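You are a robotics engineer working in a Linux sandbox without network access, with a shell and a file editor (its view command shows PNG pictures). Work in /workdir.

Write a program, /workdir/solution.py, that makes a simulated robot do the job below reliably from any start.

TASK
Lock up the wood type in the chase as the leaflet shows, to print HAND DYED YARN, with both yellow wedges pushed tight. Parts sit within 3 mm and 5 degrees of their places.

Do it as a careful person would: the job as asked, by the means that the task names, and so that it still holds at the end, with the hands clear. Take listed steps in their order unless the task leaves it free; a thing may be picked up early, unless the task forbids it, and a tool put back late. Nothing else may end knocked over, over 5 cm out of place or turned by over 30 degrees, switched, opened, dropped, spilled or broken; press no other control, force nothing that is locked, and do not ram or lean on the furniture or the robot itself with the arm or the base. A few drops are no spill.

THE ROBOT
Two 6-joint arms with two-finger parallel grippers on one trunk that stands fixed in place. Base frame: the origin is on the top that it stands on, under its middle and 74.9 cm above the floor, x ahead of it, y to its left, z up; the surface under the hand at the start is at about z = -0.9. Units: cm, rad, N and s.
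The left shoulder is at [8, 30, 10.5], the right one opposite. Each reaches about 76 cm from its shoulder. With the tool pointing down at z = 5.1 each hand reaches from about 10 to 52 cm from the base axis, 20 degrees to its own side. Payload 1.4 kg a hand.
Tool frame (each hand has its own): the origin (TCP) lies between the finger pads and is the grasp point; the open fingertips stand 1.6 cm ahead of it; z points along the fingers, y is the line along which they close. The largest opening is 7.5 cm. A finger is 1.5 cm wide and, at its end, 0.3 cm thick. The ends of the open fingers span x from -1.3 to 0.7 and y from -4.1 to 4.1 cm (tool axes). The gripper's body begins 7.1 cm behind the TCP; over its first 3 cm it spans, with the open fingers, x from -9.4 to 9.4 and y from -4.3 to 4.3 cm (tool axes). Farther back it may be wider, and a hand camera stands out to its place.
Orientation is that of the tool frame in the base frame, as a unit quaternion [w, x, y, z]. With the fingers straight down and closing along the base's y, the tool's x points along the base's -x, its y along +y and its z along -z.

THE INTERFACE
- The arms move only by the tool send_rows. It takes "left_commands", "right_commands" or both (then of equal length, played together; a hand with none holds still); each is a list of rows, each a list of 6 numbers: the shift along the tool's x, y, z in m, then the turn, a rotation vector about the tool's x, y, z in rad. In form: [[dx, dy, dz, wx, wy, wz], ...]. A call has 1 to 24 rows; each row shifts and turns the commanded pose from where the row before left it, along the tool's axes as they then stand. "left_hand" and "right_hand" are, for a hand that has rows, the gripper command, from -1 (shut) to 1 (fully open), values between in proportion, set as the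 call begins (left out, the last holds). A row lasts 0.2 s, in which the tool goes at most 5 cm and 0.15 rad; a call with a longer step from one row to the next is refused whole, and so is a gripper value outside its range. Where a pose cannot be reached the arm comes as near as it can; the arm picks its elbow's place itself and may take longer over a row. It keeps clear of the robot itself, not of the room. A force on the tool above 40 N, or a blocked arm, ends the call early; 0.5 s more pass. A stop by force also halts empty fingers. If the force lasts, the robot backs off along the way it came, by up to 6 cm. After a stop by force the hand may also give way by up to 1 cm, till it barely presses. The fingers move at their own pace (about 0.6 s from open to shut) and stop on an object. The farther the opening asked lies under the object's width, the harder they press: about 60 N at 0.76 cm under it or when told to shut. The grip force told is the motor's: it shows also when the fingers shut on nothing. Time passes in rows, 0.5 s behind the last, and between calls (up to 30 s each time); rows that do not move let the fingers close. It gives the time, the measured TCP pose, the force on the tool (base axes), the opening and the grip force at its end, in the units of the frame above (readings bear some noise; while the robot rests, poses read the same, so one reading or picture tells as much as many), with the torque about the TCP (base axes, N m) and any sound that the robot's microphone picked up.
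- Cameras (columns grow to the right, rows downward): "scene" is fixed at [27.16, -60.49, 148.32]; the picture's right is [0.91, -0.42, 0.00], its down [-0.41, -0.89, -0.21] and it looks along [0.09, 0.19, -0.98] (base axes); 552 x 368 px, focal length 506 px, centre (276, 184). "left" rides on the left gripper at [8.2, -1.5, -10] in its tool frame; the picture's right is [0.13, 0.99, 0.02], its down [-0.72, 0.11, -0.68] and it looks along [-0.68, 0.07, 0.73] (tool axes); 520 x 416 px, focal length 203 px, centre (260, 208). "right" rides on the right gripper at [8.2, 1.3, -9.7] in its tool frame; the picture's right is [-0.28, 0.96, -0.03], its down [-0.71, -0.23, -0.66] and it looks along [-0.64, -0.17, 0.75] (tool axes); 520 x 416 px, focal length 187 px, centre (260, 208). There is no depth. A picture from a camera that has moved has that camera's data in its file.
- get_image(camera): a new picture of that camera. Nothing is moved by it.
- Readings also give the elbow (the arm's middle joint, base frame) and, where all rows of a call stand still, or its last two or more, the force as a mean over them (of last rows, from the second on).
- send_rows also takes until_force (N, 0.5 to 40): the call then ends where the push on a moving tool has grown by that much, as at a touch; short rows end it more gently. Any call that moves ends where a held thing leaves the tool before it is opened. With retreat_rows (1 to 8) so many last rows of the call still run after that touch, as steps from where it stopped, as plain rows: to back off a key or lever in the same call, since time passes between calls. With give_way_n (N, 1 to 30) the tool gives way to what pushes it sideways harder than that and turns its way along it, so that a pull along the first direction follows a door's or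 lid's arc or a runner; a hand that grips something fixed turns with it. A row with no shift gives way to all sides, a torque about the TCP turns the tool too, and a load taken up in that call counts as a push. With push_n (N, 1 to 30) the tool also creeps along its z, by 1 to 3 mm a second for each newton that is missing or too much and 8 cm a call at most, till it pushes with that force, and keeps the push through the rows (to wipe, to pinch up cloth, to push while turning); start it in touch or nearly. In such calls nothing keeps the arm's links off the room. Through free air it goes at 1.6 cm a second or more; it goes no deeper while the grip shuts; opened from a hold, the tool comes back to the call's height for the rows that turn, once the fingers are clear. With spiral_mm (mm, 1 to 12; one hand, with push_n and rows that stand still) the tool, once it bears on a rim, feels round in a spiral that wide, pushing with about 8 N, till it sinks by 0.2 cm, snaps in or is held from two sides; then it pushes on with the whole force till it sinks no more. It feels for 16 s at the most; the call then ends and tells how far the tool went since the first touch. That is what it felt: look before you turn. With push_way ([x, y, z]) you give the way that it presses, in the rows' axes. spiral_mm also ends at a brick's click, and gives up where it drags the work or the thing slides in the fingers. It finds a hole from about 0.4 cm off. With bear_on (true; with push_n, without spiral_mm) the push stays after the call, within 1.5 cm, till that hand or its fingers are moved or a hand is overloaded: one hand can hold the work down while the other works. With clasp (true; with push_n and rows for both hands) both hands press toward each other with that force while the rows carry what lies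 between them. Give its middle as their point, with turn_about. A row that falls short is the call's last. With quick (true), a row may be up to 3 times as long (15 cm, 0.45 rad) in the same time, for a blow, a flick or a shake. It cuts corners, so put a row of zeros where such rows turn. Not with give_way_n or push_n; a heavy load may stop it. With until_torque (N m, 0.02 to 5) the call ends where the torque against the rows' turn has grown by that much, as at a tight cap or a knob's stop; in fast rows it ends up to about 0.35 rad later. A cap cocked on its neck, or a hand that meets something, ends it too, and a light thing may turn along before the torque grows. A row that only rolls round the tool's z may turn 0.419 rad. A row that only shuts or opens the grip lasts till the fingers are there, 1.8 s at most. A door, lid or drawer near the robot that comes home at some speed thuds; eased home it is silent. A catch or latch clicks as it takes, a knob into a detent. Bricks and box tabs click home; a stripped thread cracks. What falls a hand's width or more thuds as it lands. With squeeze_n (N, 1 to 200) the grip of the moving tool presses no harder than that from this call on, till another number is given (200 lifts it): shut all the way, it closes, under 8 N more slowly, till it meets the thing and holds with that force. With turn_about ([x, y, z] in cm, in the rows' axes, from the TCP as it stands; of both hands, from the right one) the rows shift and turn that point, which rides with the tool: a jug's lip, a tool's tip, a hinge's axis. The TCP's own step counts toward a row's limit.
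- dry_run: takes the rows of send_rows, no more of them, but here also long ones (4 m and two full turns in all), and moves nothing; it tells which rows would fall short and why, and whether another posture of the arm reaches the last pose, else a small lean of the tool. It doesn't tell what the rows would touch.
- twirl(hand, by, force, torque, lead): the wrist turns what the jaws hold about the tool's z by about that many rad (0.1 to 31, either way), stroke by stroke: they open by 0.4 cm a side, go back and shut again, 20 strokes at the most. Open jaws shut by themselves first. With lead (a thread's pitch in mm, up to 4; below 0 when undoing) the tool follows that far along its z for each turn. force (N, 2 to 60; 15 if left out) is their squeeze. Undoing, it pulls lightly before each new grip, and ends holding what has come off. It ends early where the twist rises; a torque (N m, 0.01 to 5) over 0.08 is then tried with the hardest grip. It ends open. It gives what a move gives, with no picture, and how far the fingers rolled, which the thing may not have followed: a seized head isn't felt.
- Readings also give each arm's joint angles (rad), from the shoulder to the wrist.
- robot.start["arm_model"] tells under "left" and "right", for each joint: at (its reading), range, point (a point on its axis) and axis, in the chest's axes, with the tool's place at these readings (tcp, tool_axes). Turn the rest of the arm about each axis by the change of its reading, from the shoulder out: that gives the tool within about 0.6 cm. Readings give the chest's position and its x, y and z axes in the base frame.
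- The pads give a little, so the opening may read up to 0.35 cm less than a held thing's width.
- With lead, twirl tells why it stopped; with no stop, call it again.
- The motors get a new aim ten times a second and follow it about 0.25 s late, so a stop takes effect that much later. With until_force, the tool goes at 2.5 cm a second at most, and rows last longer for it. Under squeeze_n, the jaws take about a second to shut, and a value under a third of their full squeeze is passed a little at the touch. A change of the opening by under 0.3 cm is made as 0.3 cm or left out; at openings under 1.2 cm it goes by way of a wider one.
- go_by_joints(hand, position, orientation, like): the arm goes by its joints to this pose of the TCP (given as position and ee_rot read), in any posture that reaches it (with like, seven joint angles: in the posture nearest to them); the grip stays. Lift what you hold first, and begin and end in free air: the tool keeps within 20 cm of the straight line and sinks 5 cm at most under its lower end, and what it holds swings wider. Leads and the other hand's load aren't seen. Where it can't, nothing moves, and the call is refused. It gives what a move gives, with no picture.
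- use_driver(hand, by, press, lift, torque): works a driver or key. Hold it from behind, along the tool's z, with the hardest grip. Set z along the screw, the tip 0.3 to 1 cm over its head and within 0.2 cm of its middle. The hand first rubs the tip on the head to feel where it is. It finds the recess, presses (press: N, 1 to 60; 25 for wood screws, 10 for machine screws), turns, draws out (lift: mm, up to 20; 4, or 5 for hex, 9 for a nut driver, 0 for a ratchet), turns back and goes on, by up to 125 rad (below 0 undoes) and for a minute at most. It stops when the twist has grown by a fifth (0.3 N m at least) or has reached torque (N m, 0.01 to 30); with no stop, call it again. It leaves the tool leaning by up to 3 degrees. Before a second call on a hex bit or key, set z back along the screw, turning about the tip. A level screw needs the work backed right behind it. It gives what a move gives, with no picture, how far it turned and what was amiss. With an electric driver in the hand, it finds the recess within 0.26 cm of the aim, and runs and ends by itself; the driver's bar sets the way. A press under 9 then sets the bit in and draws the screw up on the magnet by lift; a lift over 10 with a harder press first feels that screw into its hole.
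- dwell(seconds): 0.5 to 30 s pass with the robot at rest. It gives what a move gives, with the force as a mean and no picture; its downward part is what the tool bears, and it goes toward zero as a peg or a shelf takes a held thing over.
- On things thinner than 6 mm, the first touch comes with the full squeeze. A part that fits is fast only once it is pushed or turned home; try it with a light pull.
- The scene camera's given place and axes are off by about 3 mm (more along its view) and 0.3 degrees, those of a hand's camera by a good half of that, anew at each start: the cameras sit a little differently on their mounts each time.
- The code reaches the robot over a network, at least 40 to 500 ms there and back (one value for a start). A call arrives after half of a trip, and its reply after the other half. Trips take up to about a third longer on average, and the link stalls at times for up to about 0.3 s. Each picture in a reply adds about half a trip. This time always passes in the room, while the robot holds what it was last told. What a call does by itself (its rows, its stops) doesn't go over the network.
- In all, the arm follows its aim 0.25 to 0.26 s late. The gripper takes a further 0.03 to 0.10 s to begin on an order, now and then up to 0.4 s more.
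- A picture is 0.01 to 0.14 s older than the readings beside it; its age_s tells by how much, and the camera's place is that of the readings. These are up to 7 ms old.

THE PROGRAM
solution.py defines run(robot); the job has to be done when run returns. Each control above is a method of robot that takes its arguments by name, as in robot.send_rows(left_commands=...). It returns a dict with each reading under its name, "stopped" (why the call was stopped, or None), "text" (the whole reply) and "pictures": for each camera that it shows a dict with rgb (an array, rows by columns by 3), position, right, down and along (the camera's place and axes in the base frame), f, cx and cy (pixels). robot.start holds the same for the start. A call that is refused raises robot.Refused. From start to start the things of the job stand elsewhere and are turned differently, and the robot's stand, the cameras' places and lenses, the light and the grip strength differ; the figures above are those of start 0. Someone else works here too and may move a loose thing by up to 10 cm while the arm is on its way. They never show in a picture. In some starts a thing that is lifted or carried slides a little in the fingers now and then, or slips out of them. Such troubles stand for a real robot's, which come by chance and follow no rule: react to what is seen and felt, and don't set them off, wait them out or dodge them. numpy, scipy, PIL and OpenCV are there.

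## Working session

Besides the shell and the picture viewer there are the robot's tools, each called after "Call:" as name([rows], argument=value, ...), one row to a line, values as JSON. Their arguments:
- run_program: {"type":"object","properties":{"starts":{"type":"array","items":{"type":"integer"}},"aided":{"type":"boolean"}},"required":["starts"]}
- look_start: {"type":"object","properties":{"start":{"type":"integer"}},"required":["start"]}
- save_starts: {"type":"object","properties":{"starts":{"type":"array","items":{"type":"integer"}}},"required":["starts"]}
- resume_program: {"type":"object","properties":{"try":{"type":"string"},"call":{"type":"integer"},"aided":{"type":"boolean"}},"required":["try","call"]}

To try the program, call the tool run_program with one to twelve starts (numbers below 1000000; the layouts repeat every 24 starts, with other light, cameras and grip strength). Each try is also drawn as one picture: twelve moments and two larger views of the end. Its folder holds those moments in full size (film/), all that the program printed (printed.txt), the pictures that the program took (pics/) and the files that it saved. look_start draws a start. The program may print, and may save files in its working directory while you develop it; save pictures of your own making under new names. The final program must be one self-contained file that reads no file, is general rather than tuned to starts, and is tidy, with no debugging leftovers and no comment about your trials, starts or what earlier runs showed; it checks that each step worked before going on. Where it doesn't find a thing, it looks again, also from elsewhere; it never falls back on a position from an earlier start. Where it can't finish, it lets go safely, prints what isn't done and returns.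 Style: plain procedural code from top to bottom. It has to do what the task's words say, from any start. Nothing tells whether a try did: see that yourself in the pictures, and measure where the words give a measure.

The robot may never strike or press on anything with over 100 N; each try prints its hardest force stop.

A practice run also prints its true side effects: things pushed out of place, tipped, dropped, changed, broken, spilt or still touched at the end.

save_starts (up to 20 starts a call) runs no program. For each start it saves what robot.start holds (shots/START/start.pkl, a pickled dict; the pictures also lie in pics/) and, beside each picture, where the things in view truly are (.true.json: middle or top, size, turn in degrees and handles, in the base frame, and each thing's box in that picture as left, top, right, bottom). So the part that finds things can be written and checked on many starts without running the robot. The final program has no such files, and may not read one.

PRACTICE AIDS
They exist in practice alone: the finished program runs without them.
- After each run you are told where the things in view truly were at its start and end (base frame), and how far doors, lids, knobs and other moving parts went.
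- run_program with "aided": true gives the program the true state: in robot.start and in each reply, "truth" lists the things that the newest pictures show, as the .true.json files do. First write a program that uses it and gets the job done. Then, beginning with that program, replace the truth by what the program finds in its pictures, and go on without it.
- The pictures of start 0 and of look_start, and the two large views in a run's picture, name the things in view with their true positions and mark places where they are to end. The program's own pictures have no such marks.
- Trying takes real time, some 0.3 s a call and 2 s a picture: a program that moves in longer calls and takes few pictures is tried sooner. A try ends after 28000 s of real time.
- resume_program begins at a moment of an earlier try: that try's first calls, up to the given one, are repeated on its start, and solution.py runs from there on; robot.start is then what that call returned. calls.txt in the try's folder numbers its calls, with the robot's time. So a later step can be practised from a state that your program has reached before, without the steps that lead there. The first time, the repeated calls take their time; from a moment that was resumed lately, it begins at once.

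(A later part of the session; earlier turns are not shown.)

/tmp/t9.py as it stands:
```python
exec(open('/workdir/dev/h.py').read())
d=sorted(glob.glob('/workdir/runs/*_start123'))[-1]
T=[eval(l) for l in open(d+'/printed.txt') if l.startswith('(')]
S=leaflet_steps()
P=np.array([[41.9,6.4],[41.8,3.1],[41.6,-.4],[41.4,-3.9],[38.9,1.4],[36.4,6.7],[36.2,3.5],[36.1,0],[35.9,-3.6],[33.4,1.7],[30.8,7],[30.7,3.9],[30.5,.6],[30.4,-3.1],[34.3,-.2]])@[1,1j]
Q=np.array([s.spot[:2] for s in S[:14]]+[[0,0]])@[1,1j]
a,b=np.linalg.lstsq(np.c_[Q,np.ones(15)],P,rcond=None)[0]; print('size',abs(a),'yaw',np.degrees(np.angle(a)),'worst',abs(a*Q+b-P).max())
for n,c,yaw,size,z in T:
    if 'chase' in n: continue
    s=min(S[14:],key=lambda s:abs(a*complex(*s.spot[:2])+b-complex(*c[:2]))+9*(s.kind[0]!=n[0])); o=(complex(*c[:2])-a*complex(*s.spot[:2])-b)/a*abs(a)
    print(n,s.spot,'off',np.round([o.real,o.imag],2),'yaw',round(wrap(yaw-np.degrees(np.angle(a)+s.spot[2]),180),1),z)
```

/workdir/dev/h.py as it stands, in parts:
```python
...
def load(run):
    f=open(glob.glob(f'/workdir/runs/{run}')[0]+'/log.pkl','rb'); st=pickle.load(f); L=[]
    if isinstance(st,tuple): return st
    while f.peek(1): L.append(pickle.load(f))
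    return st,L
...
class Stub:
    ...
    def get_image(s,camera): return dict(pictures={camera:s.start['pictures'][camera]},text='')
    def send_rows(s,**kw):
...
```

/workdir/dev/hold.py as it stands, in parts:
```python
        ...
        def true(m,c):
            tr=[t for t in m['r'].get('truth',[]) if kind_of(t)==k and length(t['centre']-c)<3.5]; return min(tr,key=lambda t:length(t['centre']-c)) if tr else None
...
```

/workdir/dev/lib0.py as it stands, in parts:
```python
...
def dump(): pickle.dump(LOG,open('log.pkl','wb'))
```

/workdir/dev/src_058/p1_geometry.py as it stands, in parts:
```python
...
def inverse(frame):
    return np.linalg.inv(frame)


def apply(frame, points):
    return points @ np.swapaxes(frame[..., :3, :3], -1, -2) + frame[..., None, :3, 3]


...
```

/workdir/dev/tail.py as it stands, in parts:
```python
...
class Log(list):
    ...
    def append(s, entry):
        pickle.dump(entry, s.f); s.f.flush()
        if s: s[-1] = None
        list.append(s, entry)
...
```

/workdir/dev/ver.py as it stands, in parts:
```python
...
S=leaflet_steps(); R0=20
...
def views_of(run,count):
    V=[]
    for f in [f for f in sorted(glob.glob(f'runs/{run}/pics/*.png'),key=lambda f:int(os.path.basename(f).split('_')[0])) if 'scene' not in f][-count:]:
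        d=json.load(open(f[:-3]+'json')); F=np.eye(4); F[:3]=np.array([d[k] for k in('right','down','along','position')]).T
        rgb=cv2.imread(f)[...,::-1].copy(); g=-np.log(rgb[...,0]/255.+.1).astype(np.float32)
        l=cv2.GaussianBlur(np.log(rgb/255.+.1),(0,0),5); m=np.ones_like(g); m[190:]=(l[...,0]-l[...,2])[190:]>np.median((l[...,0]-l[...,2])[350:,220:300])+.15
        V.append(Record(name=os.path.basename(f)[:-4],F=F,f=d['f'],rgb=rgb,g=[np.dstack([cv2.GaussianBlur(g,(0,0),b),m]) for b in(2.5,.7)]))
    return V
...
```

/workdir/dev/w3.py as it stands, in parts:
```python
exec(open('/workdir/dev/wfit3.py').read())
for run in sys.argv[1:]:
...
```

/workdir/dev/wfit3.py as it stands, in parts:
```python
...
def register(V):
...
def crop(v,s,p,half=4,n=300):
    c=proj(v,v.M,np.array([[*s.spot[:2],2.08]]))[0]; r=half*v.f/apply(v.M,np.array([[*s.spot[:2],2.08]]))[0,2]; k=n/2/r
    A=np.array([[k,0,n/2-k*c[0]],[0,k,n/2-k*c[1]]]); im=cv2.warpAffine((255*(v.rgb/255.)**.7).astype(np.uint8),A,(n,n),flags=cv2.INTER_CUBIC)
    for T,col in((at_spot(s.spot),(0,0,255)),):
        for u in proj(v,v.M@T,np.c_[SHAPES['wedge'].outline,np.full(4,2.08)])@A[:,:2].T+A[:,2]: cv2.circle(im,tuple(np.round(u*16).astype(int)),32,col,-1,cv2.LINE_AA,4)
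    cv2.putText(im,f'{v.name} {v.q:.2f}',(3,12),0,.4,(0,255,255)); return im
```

```bash
cd /workdir; ls dev | tr '\n' ' '; echo; cat dev/h.py | head -30; python - <<'E'
import json
T=json.load(open('/workdir/shots/119/pics/000_scene.true.json'))
print(type(T), list(T)[:5] if isinstance(T,dict) else len(T))
for k,v in T.items():
    if isinstance(v,list):
        print(k,len(v))
        for t in v:
            if isinstance(t,dict) and any(k in t.get('name','') for k in('wedge','chase','taper','letter h')): print(t)
E
grep -n "LETTER_TOP\|SHOULDER" solution.py | head; grep -n "def letter_shape" -A18 solution.py
```

```text
all.sh at.py b1.py b1.sh b2.py b3.py b4.py b5.py b6.py b7.py ba.py build.py c1.py c2.py c3.py c4.py c5.py c6.py cm.py cu.py d1.py dr1.py dr2.py dr3.py dr4.py e1.py e2.py e3.py e4.py ed.py end.py err.py f1.py f2.py f3.py f4.py f5.py f6.py far.py fit0.py g1.py grips.py h.py hold.py k0.py k1.py l1.py l10.py l11.py l12.py l13.py l14.py l15.py l16.py l17.py l18.py l19.py l2.py l20.py l3.py l4.py l5.py l6.py l7.py l8.py l9.py leaf.py lean_set.py lean_test.py lf.py lib0.py lint.py m_blind.py m_drag.py m_drop.py m_dry.py m_inject.py m_one.py m_perch.py m_roll.py m_side.py m_step.py m_survey.py mc.py mv.py near.py o1.py o2.py o3.py off.py pm.py q1.py q2.py q3.py q4.py q5.py r1.py roll.py s1.py s1.sh s2.py s3.py sg.py short.py show.py slide.py solution_037.py.txt solution_038.py.txt solution_045.py.txt solution_053.py.txt solution_060.py.txt solution_061.py.txt solution_067.py.txt src_058 sv.py t1.py t2.py t3.py t4.py t5.py t6.py tail.py tr.py u.py ver.py verm.py w1.py w2.py w3.py wfit.py wfit3.py wrap.py x1.py x2.py y1.py y2.py y3.py y4.py y5.py y6.py y7.py y8.py y9.py z1.py z2.py z3.py z4.py z5.py z6.py z7.py 
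import os; os.environ['OMP_NUM_THREADS']='1'; os.environ['OPENBLAS_NUM_THREADS']='1'
import glob,pickle,time,sys,json
sys.path.insert(0,'/workdir/dev')
from u import grid,truth
for _f in sorted(glob.glob('/workdir/src/p*.py')): exec(compile(open(_f).read(),_f,'exec'))
np.set_printoptions(precision=2,suppress=True,linewidth=170)
def kind_of(t): return t['name'][7].upper() if 'letter' in t['name'] else dict(i='chase',f='strip',d='dark taper',r='red taper',w='wedge').get(t['name'][0],t['name'])
YAW0={'dark taper':180}
def true_things(layout,L=()):
    T={}
    for t in [t for l in L for t in l['r'].get('truth',[])]+[t for s in range(layout%24,60,24) for c in('scene','left','right') for t in json.load(open(f'/workdir/shots/{s}/pics/000_{c}.true.json'))['things']]:
        if not any(k[0]==t['name'] and np.hypot(k[1]-t['centre'][0],k[2]-t['centre'][1])<.5 for k in T): T[(t['name'],*t['centre'][:2])]=t
    T=[t for t in T.values() if 'leaflet' not in t['name']]; c=[t for t in T if 'chase' in t['name']][0]; s=sum(c['size'][:2])/42.38
    z=np.mean([[t['foot_top_z'][0],t['foot_top_z'][1]-SHAPES[kind_of(t)].top*s,t['centre'][2]-SHAPES[kind_of(t)].top*s/2] for t in T])
    return [(kind_of(t),np.r_[t['centre'][:2],np.radians(t['yaw']+YAW0.get(kind_of(t),0))]) for t in T],s,z
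def fake(start):
    job.x=np.zeros(0); job.cov=np.zeros((0,0)); job.things=[]; new_states([-.4,1],[.6,.05])
    job.arms=[new_arm('left',1,start),new_arm('right',-1,start)]; job.scene_bracket=new_errors([.3,.3,.005,.5,.005,.005]); job.fixtures=np.zeros((0,6,4)); job.looks=0
RUNS=[('008_start24',24),('008_start5',5),('008_start17',17),('005_start13',13),('004_start3',3)]
def rgbof(flat): return np.clip((np.exp(flat.image[...,:3])-.12)*255*flat.image[...,3:],0,255).astype(np.uint8)
def overlay(view,k=1.5,rot=True):
    im=cv2.resize(view.rgb,None,fx=k,fy=k,interpolation=cv2.INTER_CUBIC)
    im[cv2.resize(cv2.morphologyEx(view.image[...,3],cv2.MORPH_GRADIENT,np.ones((2,2))),im.shape[1::-1])>.4]=(0,0,255)
    for t in job.things:
        fr=shape_frame(t); p,sh=edges_in_view(view,t.shape,fr,t)
        for u in pixels(view,inverse(camera_frame(view))@fr,p[sh]):
            if abs(u).max()<3000: cv2.circle(im,tuple(np.round(((u+.5)*k-.5)*16).astype(int)),10,(0,255,0) if t.seen==job.looks else (0,200,255),-1,cv2.LINE_AA,4)
    return np.ascontiguousarray(im[::-1,::-1]) if rot else im
def note(*a): print(*[f"{v:.2f}" if isinstance(v, float) else v for v in a])
def load(run):
<class 'dict'> ['time_s', 'things']
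things 16
{'name': 'iron chase', 'centre': [28.5, 1.2, 0.0], 'size': [19.1, 20.6, 1.6], 'yaw': -80.0, 'tilt': 0, 'foot_top_z': [-0.8, 0.8], 'box': [222, 122, 320, 220]}
{'name': 'letter h block', 'centre': [8.9, -2.2, 0.3], 'size': [3.1, 3.9, 2.2], 'yaw': 23.0, 'tilt': 0, 'foot_top_z': [-0.8, 1.3], 'box': [297, 225, 316, 243]}
{'name': 'dark taper stick', 'centre': [26.3, -33.9, 0.0], 'size': [14.0, 2.9, 1.7], 'yaw': -3.0, 'tilt': 0, 'foot_top_z': [-0.8, 0.8], 'box': [379, 113, 399, 164]}
{'name': 'red taper stick', 'centre': [24.3, -27.8, 0.0], 'size': [12.5, 2.8, 1.7], 'yaw': 1.0, 'tilt': 0, 'foot_top_z': [-0.8, 0.8], 'box': [361, 131, 389, 175]}
{'name': 'wedge quoin', 'centre': [12.8, 23.3, 0.1], 'size': [4.1, 2.0, 2.0], 'yaw': -6.0, 'tilt': 0, 'foot_top_z': [-0.8, 1.1], 'box': [206, 243, 216, 259]}
125:LETTER_LENGTH, LETTER_TOP, STICK_TOP, WALL_TOP, FLOOR = 4.19, 2.31, 1.78, 1.7, 0.52
191:    shape = block_shape(size * rectangle(LETTER_WIDTH[letter], LETTER_LENGTH), size * LETTER_TOP,
232:SHAPES["block on its face"] = block_shape(rectangle(3.3, LETTER_LENGTH), LETTER_TOP, np.pi)
190:def letter_shape(letter, size=1.0):
191-    shape = block_shape(size * rectangle(LETTER_WIDTH[letter], LETTER_LENGTH), size * LETTER_TOP,
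192-                        np.pi if letter in "HNOS" else 2 * np.pi)
193-    lines = [np.float32(line).reshape(-1, 2) * size / 100 for line in GLYPHS[letter]]
194-    shape.edges = np.vstack([edge_points(line, 0.35, size * 2.15, shape.top, 0.2, 0.05, hole=i > 0)
195-                             for i, line in enumerate(lines)])
196-    shape.block = block_shape(shape.outline, size * 2.1)
197-    x, y, across_x, across_y = shape.edges[::2, :4].T
198-    glyph = np.stack([np.c_[x, y, 0 * x + shape.top], np.c_[-across_y, across_x, 0 * x],
199-                      *[np.outer(x * 0 + 1, [0, 0, 1])] * 2], 1)
200-    shape.wires, shape.all_wires = shape.block.wires, np.vstack([shape.block.wires, glyph])
201-    shape.ink = np.tanh(np.min([[side * cv2.pointPolygonTest(line, point[:2], True) / 0.15 for point in shape.face]
202-                                for side, line in zip((1, -1), lines)], 0))
203-    return shape
204-
205-
206-def chase_shape():
207-    shape = block_shape(rectangle(*OUTSIDE), WALL_TOP)
208-    shape.edges = np.vstack([edge_points(shape.outline, 0.7, np.nan, WALL_TOP, 0.7, 0.1),
```

```bash
cd /workdir && cat > /tmp/t12.py <<'E'
exec(open('/workdir/dev/wfit3.py').read())
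run=sys.argv[1]
V=views_of(run,14); register(V)
pickle.dump([(v.name,v.M,v.score,v.q) for v in V],open(f'v/reg_{run}.pkl','wb'))
s=Record(spot=S[-1].spot+[2,0,0])
ims=[]
for v in V:
    im=crop(v,S[-1],None,9,300); cv2.putText(im,str(np.round(inverse(v.M)[:3,3]))+f' {v.score:.1f}',(3,26),0,.4,(0,255,255)); ims.append(im)
ims.append(0*im)
cv2.imwrite(f'v/seq_{run}.png',np.vstack([np.hstack(ims[i:i+5]) for i in(0,5,10)])[...,::-1])
E
time (OMP_NUM_THREADS=1 python /tmp/t12.py 067_start123 & OMP_NUM_THREADS=1 python /tmp/t12.py 067_start124; wait)
```

```text
real	0m31.078s
user	0m57.665s
sys	0m3.129s
```

View /workdir/v/seq_067_start123.png

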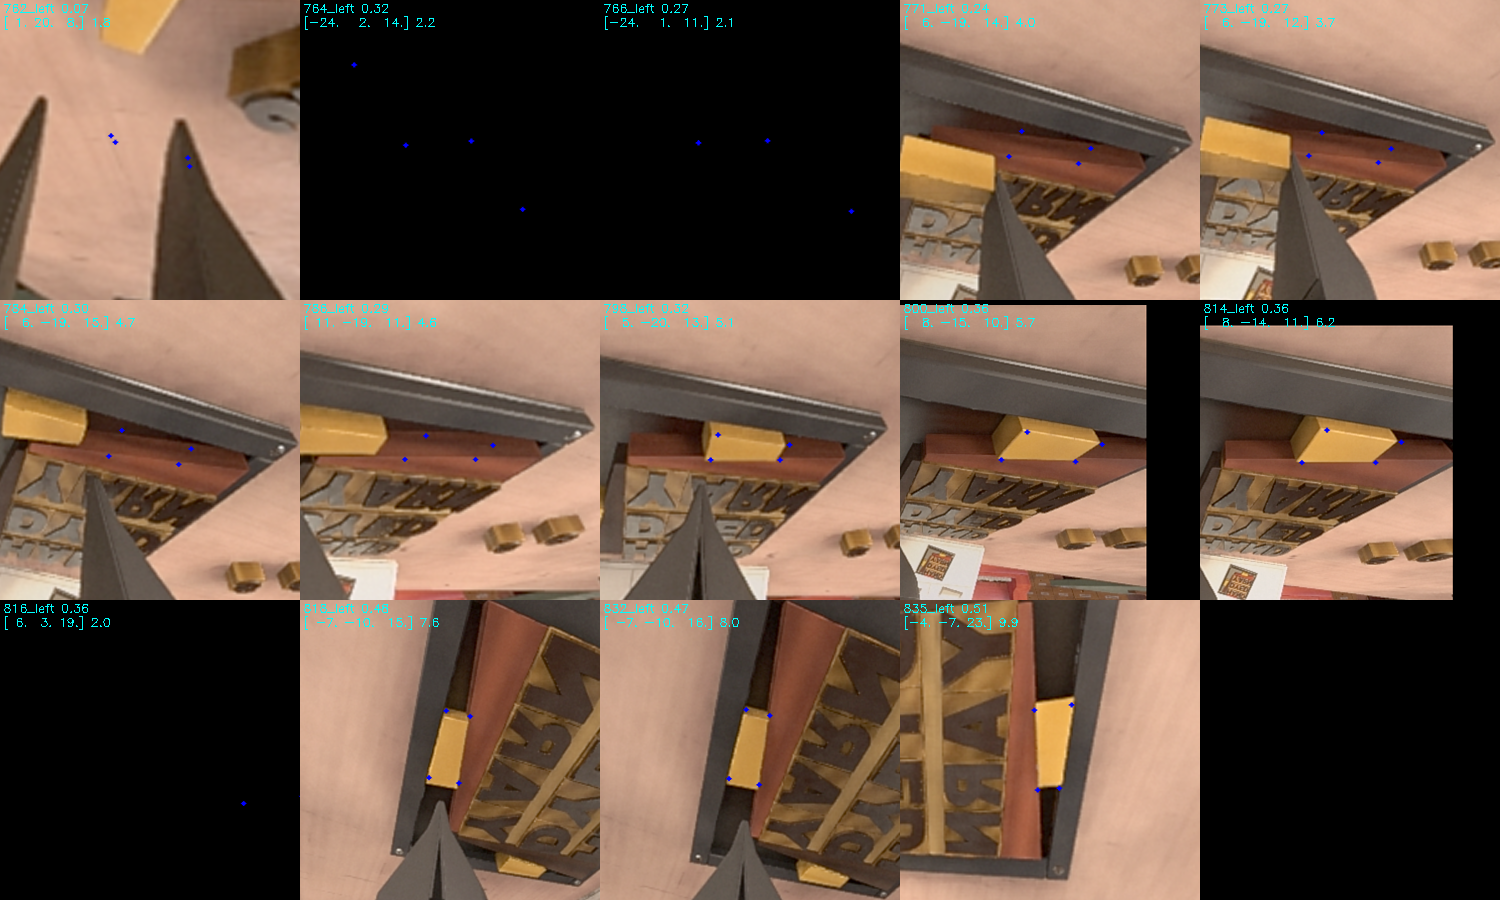

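```bash
cd /workdir && cat runs/070_start123/pics/852_scene.json; cmp solution.py dev/solution_067.py.txt && cat > solution.py <<'E'
import numpy as np
def run(robot):
    seen = set()
    def note(camera):
        r = robot.get_image(camera=camera)
        truth = r["truth"]
        print("view", camera, len(truth), " ".join(t["name"].replace("letter ", "").replace(" block", "")[:5] for t in truth))
        for t in truth:
            if any(k in t["name"] for k in ("chase", "wedge", "taper")):
                seen.add(str((t["name"], t["centre"], t["yaw"], t["size"], [*t["foot_top_z"], t["tilt"]])))
        return r
    note("left"); note("right")
    eye = np.array(note("scene")["pictures"]["scene"]["position"])
    robot.go_by_joints(hand="left", position=[18, 6, 14], orientation=[0, 0.38, 0.925, 0])
    for x, y, q in ((41, 1, [0, 0.707, 0.707, 0]), (38, -2, [0, 0.707, 0.707, 0]), (46, -6, [0, 0.38, 0.925, 0]), (48, -12, [0, 0.38, 0.925, 0])):
        p = np.array([x, y, 2.3]); p = p + (eye - p) * 19 / (eye[2] - 2.3)
        try:
            robot.go_by_joints(hand="left", position=[float(p[0]), float(p[1]), 13], orientation=q)
        except robot.Refused as e:
            print("refused", p, str(e)[:80])
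            continue
        note("scene")
    print("\n".join(sorted(seen)))
E
```

```text
{"position": [7.38, 2.73, 108.48], "right": [-0.1673, -0.9859, 0.0], "down": [-0.9542, 0.1619, -0.2517], "along": [0.2482, -0.0421, -0.9678], "f": 505.5, "cx": 276.0, "cy": 184.0, "age_s": 0.048}
```

Call:
resume_program(try="067_start123", call=778, aided=true)

```text
start 123: the program ran to its end; ended at 2062 s after 8 calls; force stops 0; side effects: none; picture: runs/074_start123/film.png
truly, at the start (base frame, cm): iron chase middle [34.3, -0.2, 0.4], turned -93.0 degrees; letter d block middle [48.2, 32.9, 0.7], turned 130.0 degrees; letter n block middle [53.4, 27.2, 0.7], turned -103.0 degrees; letter a block middle [35.5, -30.0, 0.7], turned 102.0 degrees; letter h block middle [42.3, -16.8, 0.7], turned 76.0 degrees; furniture strip middle [23.0, -37.0, 0.5], turned -152.0 degrees; letter d block middle [16.1, -5.5, 0.7], turned 109.0 degrees; letter e block middle [25.6, 18.6, 0.7], turned -103.0 degrees; letter y block middle [49.8, 17.7, 0.7], turned -51.0 degrees; letter d block middle [36.9, 16.9, 0.7], turned 141.0 degrees; furniture strip middle [25.1, -22.7, 0.5], turned 168.0 degrees; letter n block middle [40.9, -22.7, 0.7], turned -105.0 degrees; letter r block middle [33.5, -20.2, 0.7], turned -106.0 degrees; letter a block middle [30.7, 28.9, 0.7], turned -172.0 degrees; letter y block middle [18.2, 13.0, 0.7], turned 38.0 degrees; dark taper stick middle [41.6, -40.9, 0.5], turned 8.0 degrees
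truly, at the end (base frame, cm): iron chase middle [34.3, -0.2, 0.4], turned -93.0 degrees; letter d block middle [35.9, -3.6, 1.3], turned -93.0 degrees; letter n block middle [30.8, 7.0, 1.3], turned -93.0 degrees; letter a block middle [41.6, -0.4, 1.3], turned -93.0 degrees; letter h block middle [41.4, -3.9, 1.3], turned 87.0 degrees; furniture strip middle [33.4, 1.7, 1.0], turned -93.0 degrees; letter d block middle [36.4, 6.7, 1.3], turned -93.0 degrees; letter e block middle [36.2, 3.5, 1.3], turned -93.0 degrees; letter y block middle [30.4, -3.1, 1.3], turned -93.0 degrees; letter d block middle [41.9, 6.4, 1.3], turned -93.0 degrees; furniture strip middle [38.9, 1.4, 1.0], turned -93.0 degrees; letter n block middle [41.8, 3.1, 1.3], turned -93.0 degrees; letter r block middle [30.7, 3.9, 1.3], turned -93.0 degrees; letter a block middle [30.5, 0.6, 1.3], turned -93.0 degrees; letter y block middle [36.1, 0.0, 1.3], turned -93.0 degrees; dark taper stick middle [35.8, -6.9, 1.0], turned -3.0 degrees
view left 16 iron  d n a h furni d e y d furni n r a y dark 
view right 16 iron  d n a h furni d e y d furni n r a y dark 
view scene 16 iron  d n a h furni d e y d furni n r a y dark 
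refused [34.98398945  1.30956866 21.3       ] it found no way there; nothing moved
refused [32.52081371 -1.15360708 21.3       ] it found no way there; nothing moved
refused [39.08928235 -4.4378414  21.3       ] it found no way there; nothing moved
refused [40.73139951 -9.36419288 21.3       ] it found no way there; nothing moved
('dark taper stick', [35.8, -6.9, 1.0], -3.0, [15.2, 3.2, 1.8], [0.1, 1.9, 0])
('iron chase', [34.3, -0.2, 0.4], -93.0, [20.8, 22.4, 1.8], [-0.5, 1.3, 0])
```

```bash
cd /workdir && cp solution.py dev/probe_wedges.py.txt; cp dev/solution_067.py.txt solution.py && cmp solution.py dev/solution_067.py.txt && echo RESTORED && python /tmp/t9.py
```

```text
RESTORED
size 1.0185757384053744 yaw -92.70098695295576 worst 0.0561744670669161
dark taper stick [ 6.48  1.84 -1.57] off [ 0.01 -0.01] yaw -0.3 [0.1, 1.9, 0]
```

```bash
cd /workdir && cmp solution.py dev/solution_067.py.txt && cat > solution.py <<'E'
import numpy as np
from scipy.spatial.transform import Rotation
def run(robot):
    seen = set()
    def note(camera):
        r = robot.get_image(camera=camera)
        truth = r["truth"]
        print("view", camera, r["left_position"], len(truth), " ".join(t["name"].replace("letter ", "").replace(" block", "")[:5] for t in truth))
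        for t in truth:
            if any(k in t["name"] for k in ("chase", "wedge", "taper")):
                seen.add(str((t["name"], t["centre"], t["yaw"], t["size"], [*t["foot_top_z"], t["tilt"]])))
        return r
    note("left"); note("right")
    eye = np.array(note("scene")["pictures"]["scene"]["position"])
    r = robot.go_by_joints(hand="left", position=[18, 6, 14], orientation=[0, 0.38, 0.925, 0])
    R, at = Rotation.from_quat([0.38, 0.925, 0, 0]), np.array([18, 6, 14.])
    for x, y in ((39, -2), (43, -2), (46, -6), (48, -11)):
        p = np.array([x, y, 2.3]); p = p + (eye - p) * 19 / (eye[2] - 2.3); p[2] = 14
        n = int(np.linalg.norm(p - at) / 3) + 1
        robot.send_rows(left_commands=[[*map(float, R.inv().apply(p - at) / n / 100), 0, 0, 0]] * n); at = p
        note("scene")
    print("\n".join(sorted(seen)))
E
```

```text
(no output)
```

Call:
resume_program(try="067_start123", call=778, aided=true)

```text
start 123: the program crashed; ended at 2057 s after 1 calls; force stops 0; side effects: none; picture: runs/075_start123/film.png
truly, at the start (base frame, cm): iron chase middle [34.3, -0.2, 0.4], turned -93.0 degrees; letter d block middle [48.2, 32.9, 0.7], turned 130.0 degrees; letter n block middle [53.4, 27.2, 0.7], turned -103.0 degrees; letter a block middle [35.5, -30.0, 0.7], turned 102.0 degrees; letter h block middle [42.3, -16.8, 0.7], turned 76.0 degrees; furniture strip middle [23.0, -37.0, 0.5], turned -152.0 degrees; letter d block middle [16.1, -5.5, 0.7], turned 109.0 degrees; letter e block middle [25.6, 18.6, 0.7], turned -103.0 degrees; letter y block middle [49.8, 17.7, 0.7], turned -51.0 degrees; letter d block middle [36.9, 16.9, 0.7], turned 141.0 degrees; furniture strip middle [25.1, -22.7, 0.5],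 turned 168.0 degrees; letter n block middle [40.9, -22.7, 0.7], turned -105.0 degrees; letter r block middle [33.5, -20.2, 0.7], turned -106.0 degrees; letter a block middle [30.7, 28.9, 0.7], turned -172.0 degrees; letter y block middle [18.2, 13.0, 0.7], turned 38.0 degrees; dark taper stick middle [41.6, -40.9, 0.5], turned 8.0 degrees
truly, at the end (base frame, cm): iron chase middle [34.3, -0.2, 0.4], turned -93.0 degrees; letter d block middle [35.9, -3.6, 1.3], turned -93.0 degrees; letter n block middle [30.8, 7.0, 1.3], turned -93.0 degrees; letter a block middle [41.6, -0.4, 1.3], turned -93.0 degrees; letter h block middle [41.4, -3.9, 1.3], turned 87.0 degrees; furniture strip middle [33.4, 1.7, 1.0], turned -93.0 degrees; letter d block middle [36.4, 6.7, 1.3], turned -93.0 degrees; letter e block middle [36.2, 3.5, 1.3], turned -93.0 degrees; letter y block middle [30.4, -3.1, 1.3], turned -93.0 degrees; letter d block middle [41.9, 6.4, 1.3], turned -93.0 degrees; furniture strip middle [38.9, 1.4, 1.0], turned -93.0 degrees; letter n block middle [41.8, 3.1, 1.3], turned -93.0 degrees; letter r block middle [30.7, 3.9, 1.3], turned -93.0 degrees; letter a block middle [30.5, 0.6, 1.3], turned -93.0 degrees; letter y block middle [36.1, 0.0, 1.3], turned -93.0 degrees; dark taper stick middle [35.8, -6.9, 1.0], turned -3.0 degrees
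Traceback (most recent call last):
  File "solution.py", line 13, in run
    note("left"); note("right")
    ~~~~^^^^^^^^
  File "solution.py", line 8, in note
    print("view", camera, r["left_position"], len(truth), " ".join(t["name"].replace("letter ", "").replace(" block", "")[:5] for t in truth))
                          ~^^^^^^^^^^^^^^^^^
KeyError: 'left_position'
```

```bash
cd /workdir && cp solution.py dev/probe_wedges.py.txt; cp dev/solution_067.py.txt solution.py && cmp solution.py dev/solution_067.py.txt && echo RESTORED && python /tmp/t9.py; python - <<'E'
import glob
from PIL import Image
d=sorted(glob.glob('/workdir/runs/*_start123'))[-1]
f=sorted(glob.glob(d+'/pics/*.png'))[-7:]
print(f)
im=Image.new('RGB',(400*4,320*2))
for i,p in enumerate(f): im.paste(Image.open(p).resize((400,320)),(400*(i%4),320*(i//4)))
im.save('/workdir/v/p075.png')
E
```

```text
RESTORED
size 1.0185757384053744 yaw -92.70098695295576 worst 0.0561744670669161
['/workdir/runs/075_start123/pics/841_left.png']
```

View /workdir/v/p075.png

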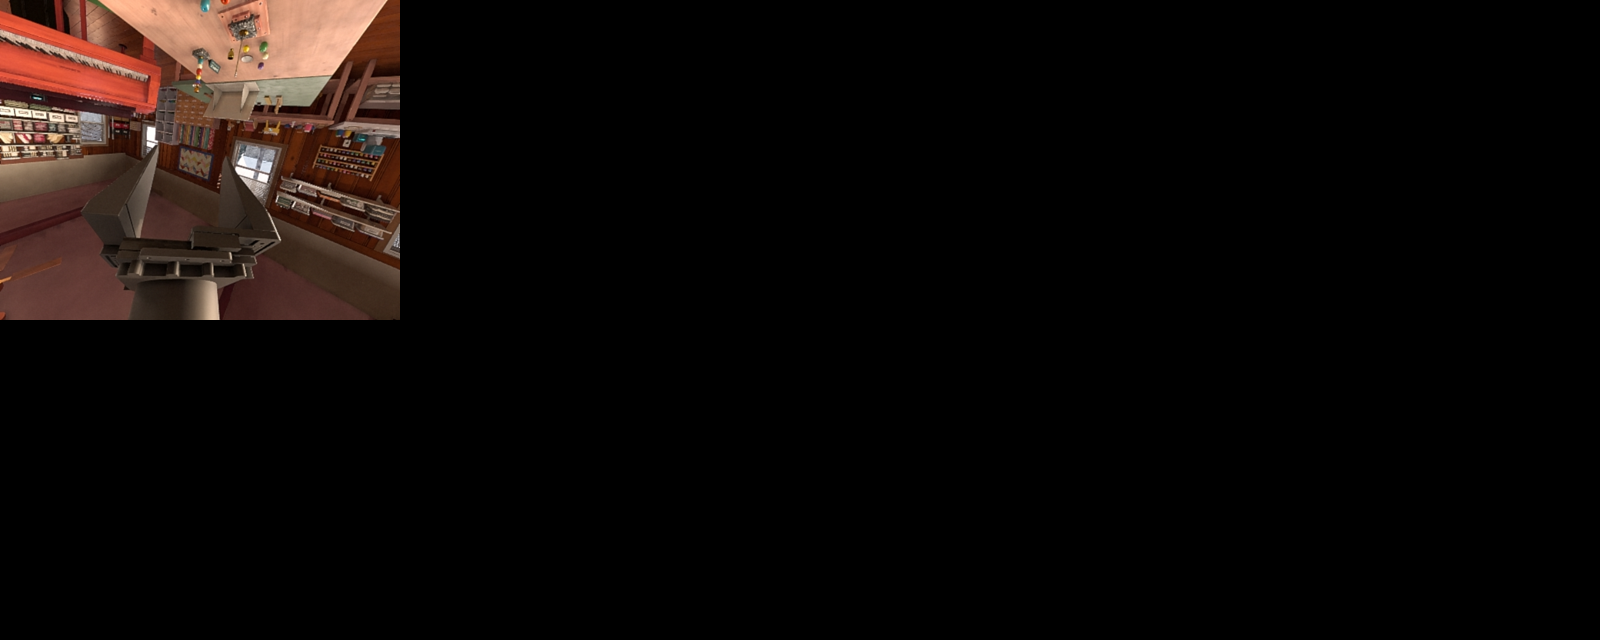

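```bash
cd /workdir && sed -i 's/ r\["left_position"\],//' dev/probe_wedges.py.txt && cp dev/probe_wedges.py.txt solution.py
```

```text
(no output)
```

Call:
resume_program(try="067_start123", call=778, aided=true)

```text
start 123: the program ran to its end; ended at 2068 s after 12 calls; force stops 0; side effects: none; picture: runs/076_start123/film.png
truly, at the start (base frame, cm): iron chase middle [34.3, -0.2, 0.4], turned -93.0 degrees; letter d block middle [48.2, 32.9, 0.7], turned 130.0 degrees; letter n block middle [53.4, 27.2, 0.7], turned -103.0 degrees; letter a block middle [35.5, -30.0, 0.7], turned 102.0 degrees; letter h block middle [42.3, -16.8, 0.7], turned 76.0 degrees; furniture strip middle [23.0, -37.0, 0.5], turned -152.0 degrees; letter d block middle [16.1, -5.5, 0.7], turned 109.0 degrees; letter e block middle [25.6, 18.6, 0.7], turned -103.0 degrees; letter y block middle [49.8, 17.7, 0.7], turned -51.0 degrees; letter d block middle [36.9, 16.9, 0.7], turned 141.0 degrees; furniture strip middle [25.1, -22.7, 0.5], turned 168.0 degrees; letter n block middle [40.9, -22.7, 0.7], turned -105.0 degrees; letter r block middle [33.5, -20.2, 0.7], turned -106.0 degrees; letter a block middle [30.7, 28.9, 0.7], turned -172.0 degrees; letter y block middle [18.2, 13.0, 0.7], turned 38.0 degrees; dark taper stick middle [41.6, -40.9, 0.5], turned 8.0 degrees
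truly, at the end (base frame, cm): iron chase middle [34.3, -0.2, 0.4], turned -93.0 degrees; letter y block middle [30.4, -3.1, 1.3], turned -93.0 degrees; letter d block middle [41.9, 6.4, 1.3], turned -93.0 degrees; furniture strip middle [38.9, 1.4, 1.0], turned -93.0 degrees; letter n block middle [41.8, 3.1, 1.3], turned -93.0 degrees; letter r block middle [30.7, 3.9, 1.3], turned -93.0 degrees; letter a block middle [30.5, 0.6, 1.3], turned -93.0 degrees; red taper stick middle [27.0, 2.0, 1.0], turned -93.0 degrees; wedge quoin middle [25.7, 1.8, 1.2], turned 92.0 degrees; letter s block middle [43.3, 23.6, 0.8], turned -64.0 degrees; type leaflet middle [61.7, -6.6, 13.4], turned -101.0 degrees; letter o block middle [41.0, 29.5, 0.7], turned -64.0 degrees
view left 16 iron  d n a h furni d e y d furni n r a y dark 
view right 16 iron  d n a h furni d e y d furni n r a y dark 
view scene 16 iron  d n a h furni d e y d furni n r a y dark 
view scene 13 iron  d y d furni n r a red t wedge s type  o
view scene 11 iron  y d n r a red t wedge s type  o
view scene 12 iron  y d furni n r a red t wedge s type  o
view scene 12 iron  y d furni n r a red t wedge s type  o
('dark taper stick', [35.8, -6.9, 1.0], -3.0, [15.2, 3.2, 1.8], [0.1, 1.9, 0])
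('iron chase', [34.3, -0.2, 0.4], -93.0, [20.8, 22.4, 1.8], [-0.5, 1.3, 0])
('red taper stick', [27.0, 2.0, 1.0], -93.0, [13.6, 3.0, 1.8], [0.1, 1.9, 0])
('wedge quoin', [25.7, 1.8, 1.2], 92.0, [4.4, 2.1, 2.1], [0.1, 2.2, 0])
```

```bash
cd /workdir && cp dev/solution_067.py.txt solution.py && cmp solution.py dev/solution_067.py.txt && echo RESTORED && python /tmp/t9.py; python - <<'E'
import glob
from PIL import Image
d=sorted(glob.glob('/workdir/runs/*_start123'))[-1]
f=sorted(glob.glob(d+'/pics/*.png'))[-4:]
print(f)
im=Image.new('RGB',(390*4,260))
for i,p in enumerate(f): im.paste(Image.open(p).resize((390,260)),(390*i,0))
im.save('/workdir/v/p076.png')
E
```

```text
RESTORED
size 1.0185757384053744 yaw -92.70098695295576 worst 0.0561744670669161
dark taper stick [ 6.48  1.84 -1.57] off [ 0.01 -0.01] yaw -0.3 [0.1, 1.9, 0]
red taper stick [-1.86 -7.24  0.  ] off [0.03 0.03] yaw -0.3 [0.1, 1.9, 0]
wedge quoin [-1.86 -8.46  3.22] off [ 0.29 -0.02] yaw -0.1 [0.1, 2.2, 0]
['/workdir/runs/076_start123/pics/846_scene.png', '/workdir/runs/076_start123/pics/848_scene.png', '/workdir/runs/076_start123/pics/850_scene.png', '/workdir/runs/076_start123/pics/852_scene.png']
```

View /workdir/v/p076.png

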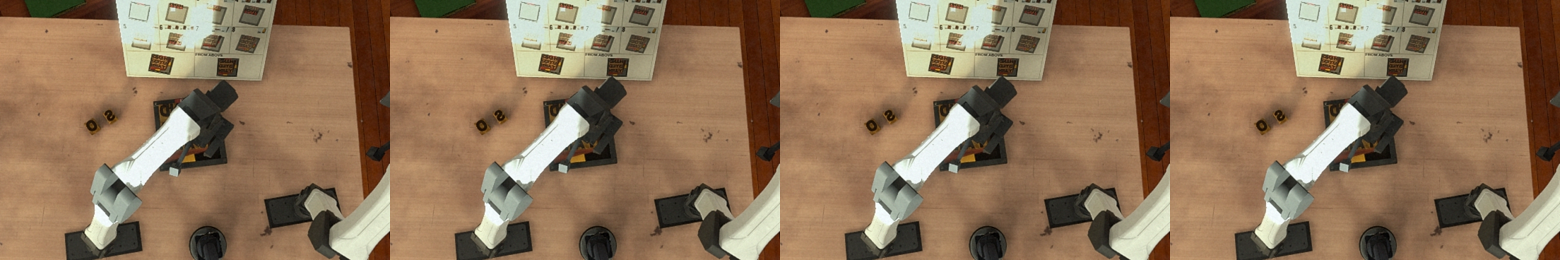

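```bash
cd /workdir && ls -l --time-style=full-iso runs/069_start123/solution.py runs/069_start123/film.png | awk '{print $7,$9}'; (OMP_NUM_THREADS=1 python dev/wfit.py 067_start12{1,2,3,4,5} & OMP_NUM_THREADS=1 python dev/wfit.py 067_start12{6,8,9} 067_start130; wait) | sort; for r in runs/067_*; do echo "$r: $(tail -1 $r/calls.txt | cut -c1-20) | $(head -c 150 $r/printed.txt | tr '\n' ' ')"; done; cmp solution.py runs/067_start130/solution.py && echo "final = tested build"
```

```text
00:00:00.000000000 runs/069_start123/film.png
10:26:17.409311097 runs/069_start123/solution.py
067_start121 [0.45 0.37 0.42 0.43 0.42] side [0.   0.   0.05] 0.47 foot [-0.25  0.    0.  ] 0.49
067_start122 [0.51 0.51 0.4  0.42 0.46] side [ 0.1  -0.05  0.1 ] 0.55 foot [-0.15 -0.05  0.  ] 0.46
067_start123 [0.36 0.36 0.48 0.47 0.51] side [ 0.05 -0.05  0.1 ] 0.45 foot [-0.4   0.05  0.  ] 0.49
067_start124 [0.46 0.46 0.52 0.53 0.55] side [-0.2  0.   0.2] 0.56 foot [0.1 0.1 0. ] 0.49
067_start125 [0.39 0.4  0.46 0.47 0.42] side [-0.1   0.05  0.2 ] 0.55 foot [-0.25  0.    0.  ] 0.52
067_start126 [0.39 0.46 0.46 0.46 0.43] side [-0.1   0.    0.15] 0.53 foot [-0.25  0.1   0.  ] 0.45
067_start128 [0.43 0.46 0.48 0.48 0.51] side [-0.05  0.    0.2 ] 0.48 foot [0.1 0.1 0. ] 0.46
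067_start129 [0.36 0.38 0.42 0.42 0.4 ] side [-0.25  0.    0.1 ] 0.47 foot [0.1 0.  0. ] 0.44
067_start130 [0.42 0.42 0.47 0.48 0.39] side [-0.2   0.05  0.2 ] 0.49 foot [-0.15  0.    0.  ] 0.52
runs/067_start121: 942 2490.7 s send_ro | 
runs/067_start122: 881 2313.5 s send_ro | 
runs/067_start123: 778 2056.5 s send_ro | 
runs/067_start124: 803 1854.5 s send_ro | 
runs/067_start125: 790 1907.5 s send_ro | 
runs/067_start126: 794 1772.2 s send_ro | 
runs/067_start127: 471 1194.6 s send_ro | Giving up: the strip cannot be reached Not done: part 10 (strip) is not in its place. Not done: part 11 (N) is not in its place. Not done: part 12 (R)
runs/067_start128: 712 1795.9 s send_ro | 
runs/067_start129: 748 1879.9 s send_ro | 
runs/067_start130: 811 2007.6 s send_ro | 
final = tested build
```

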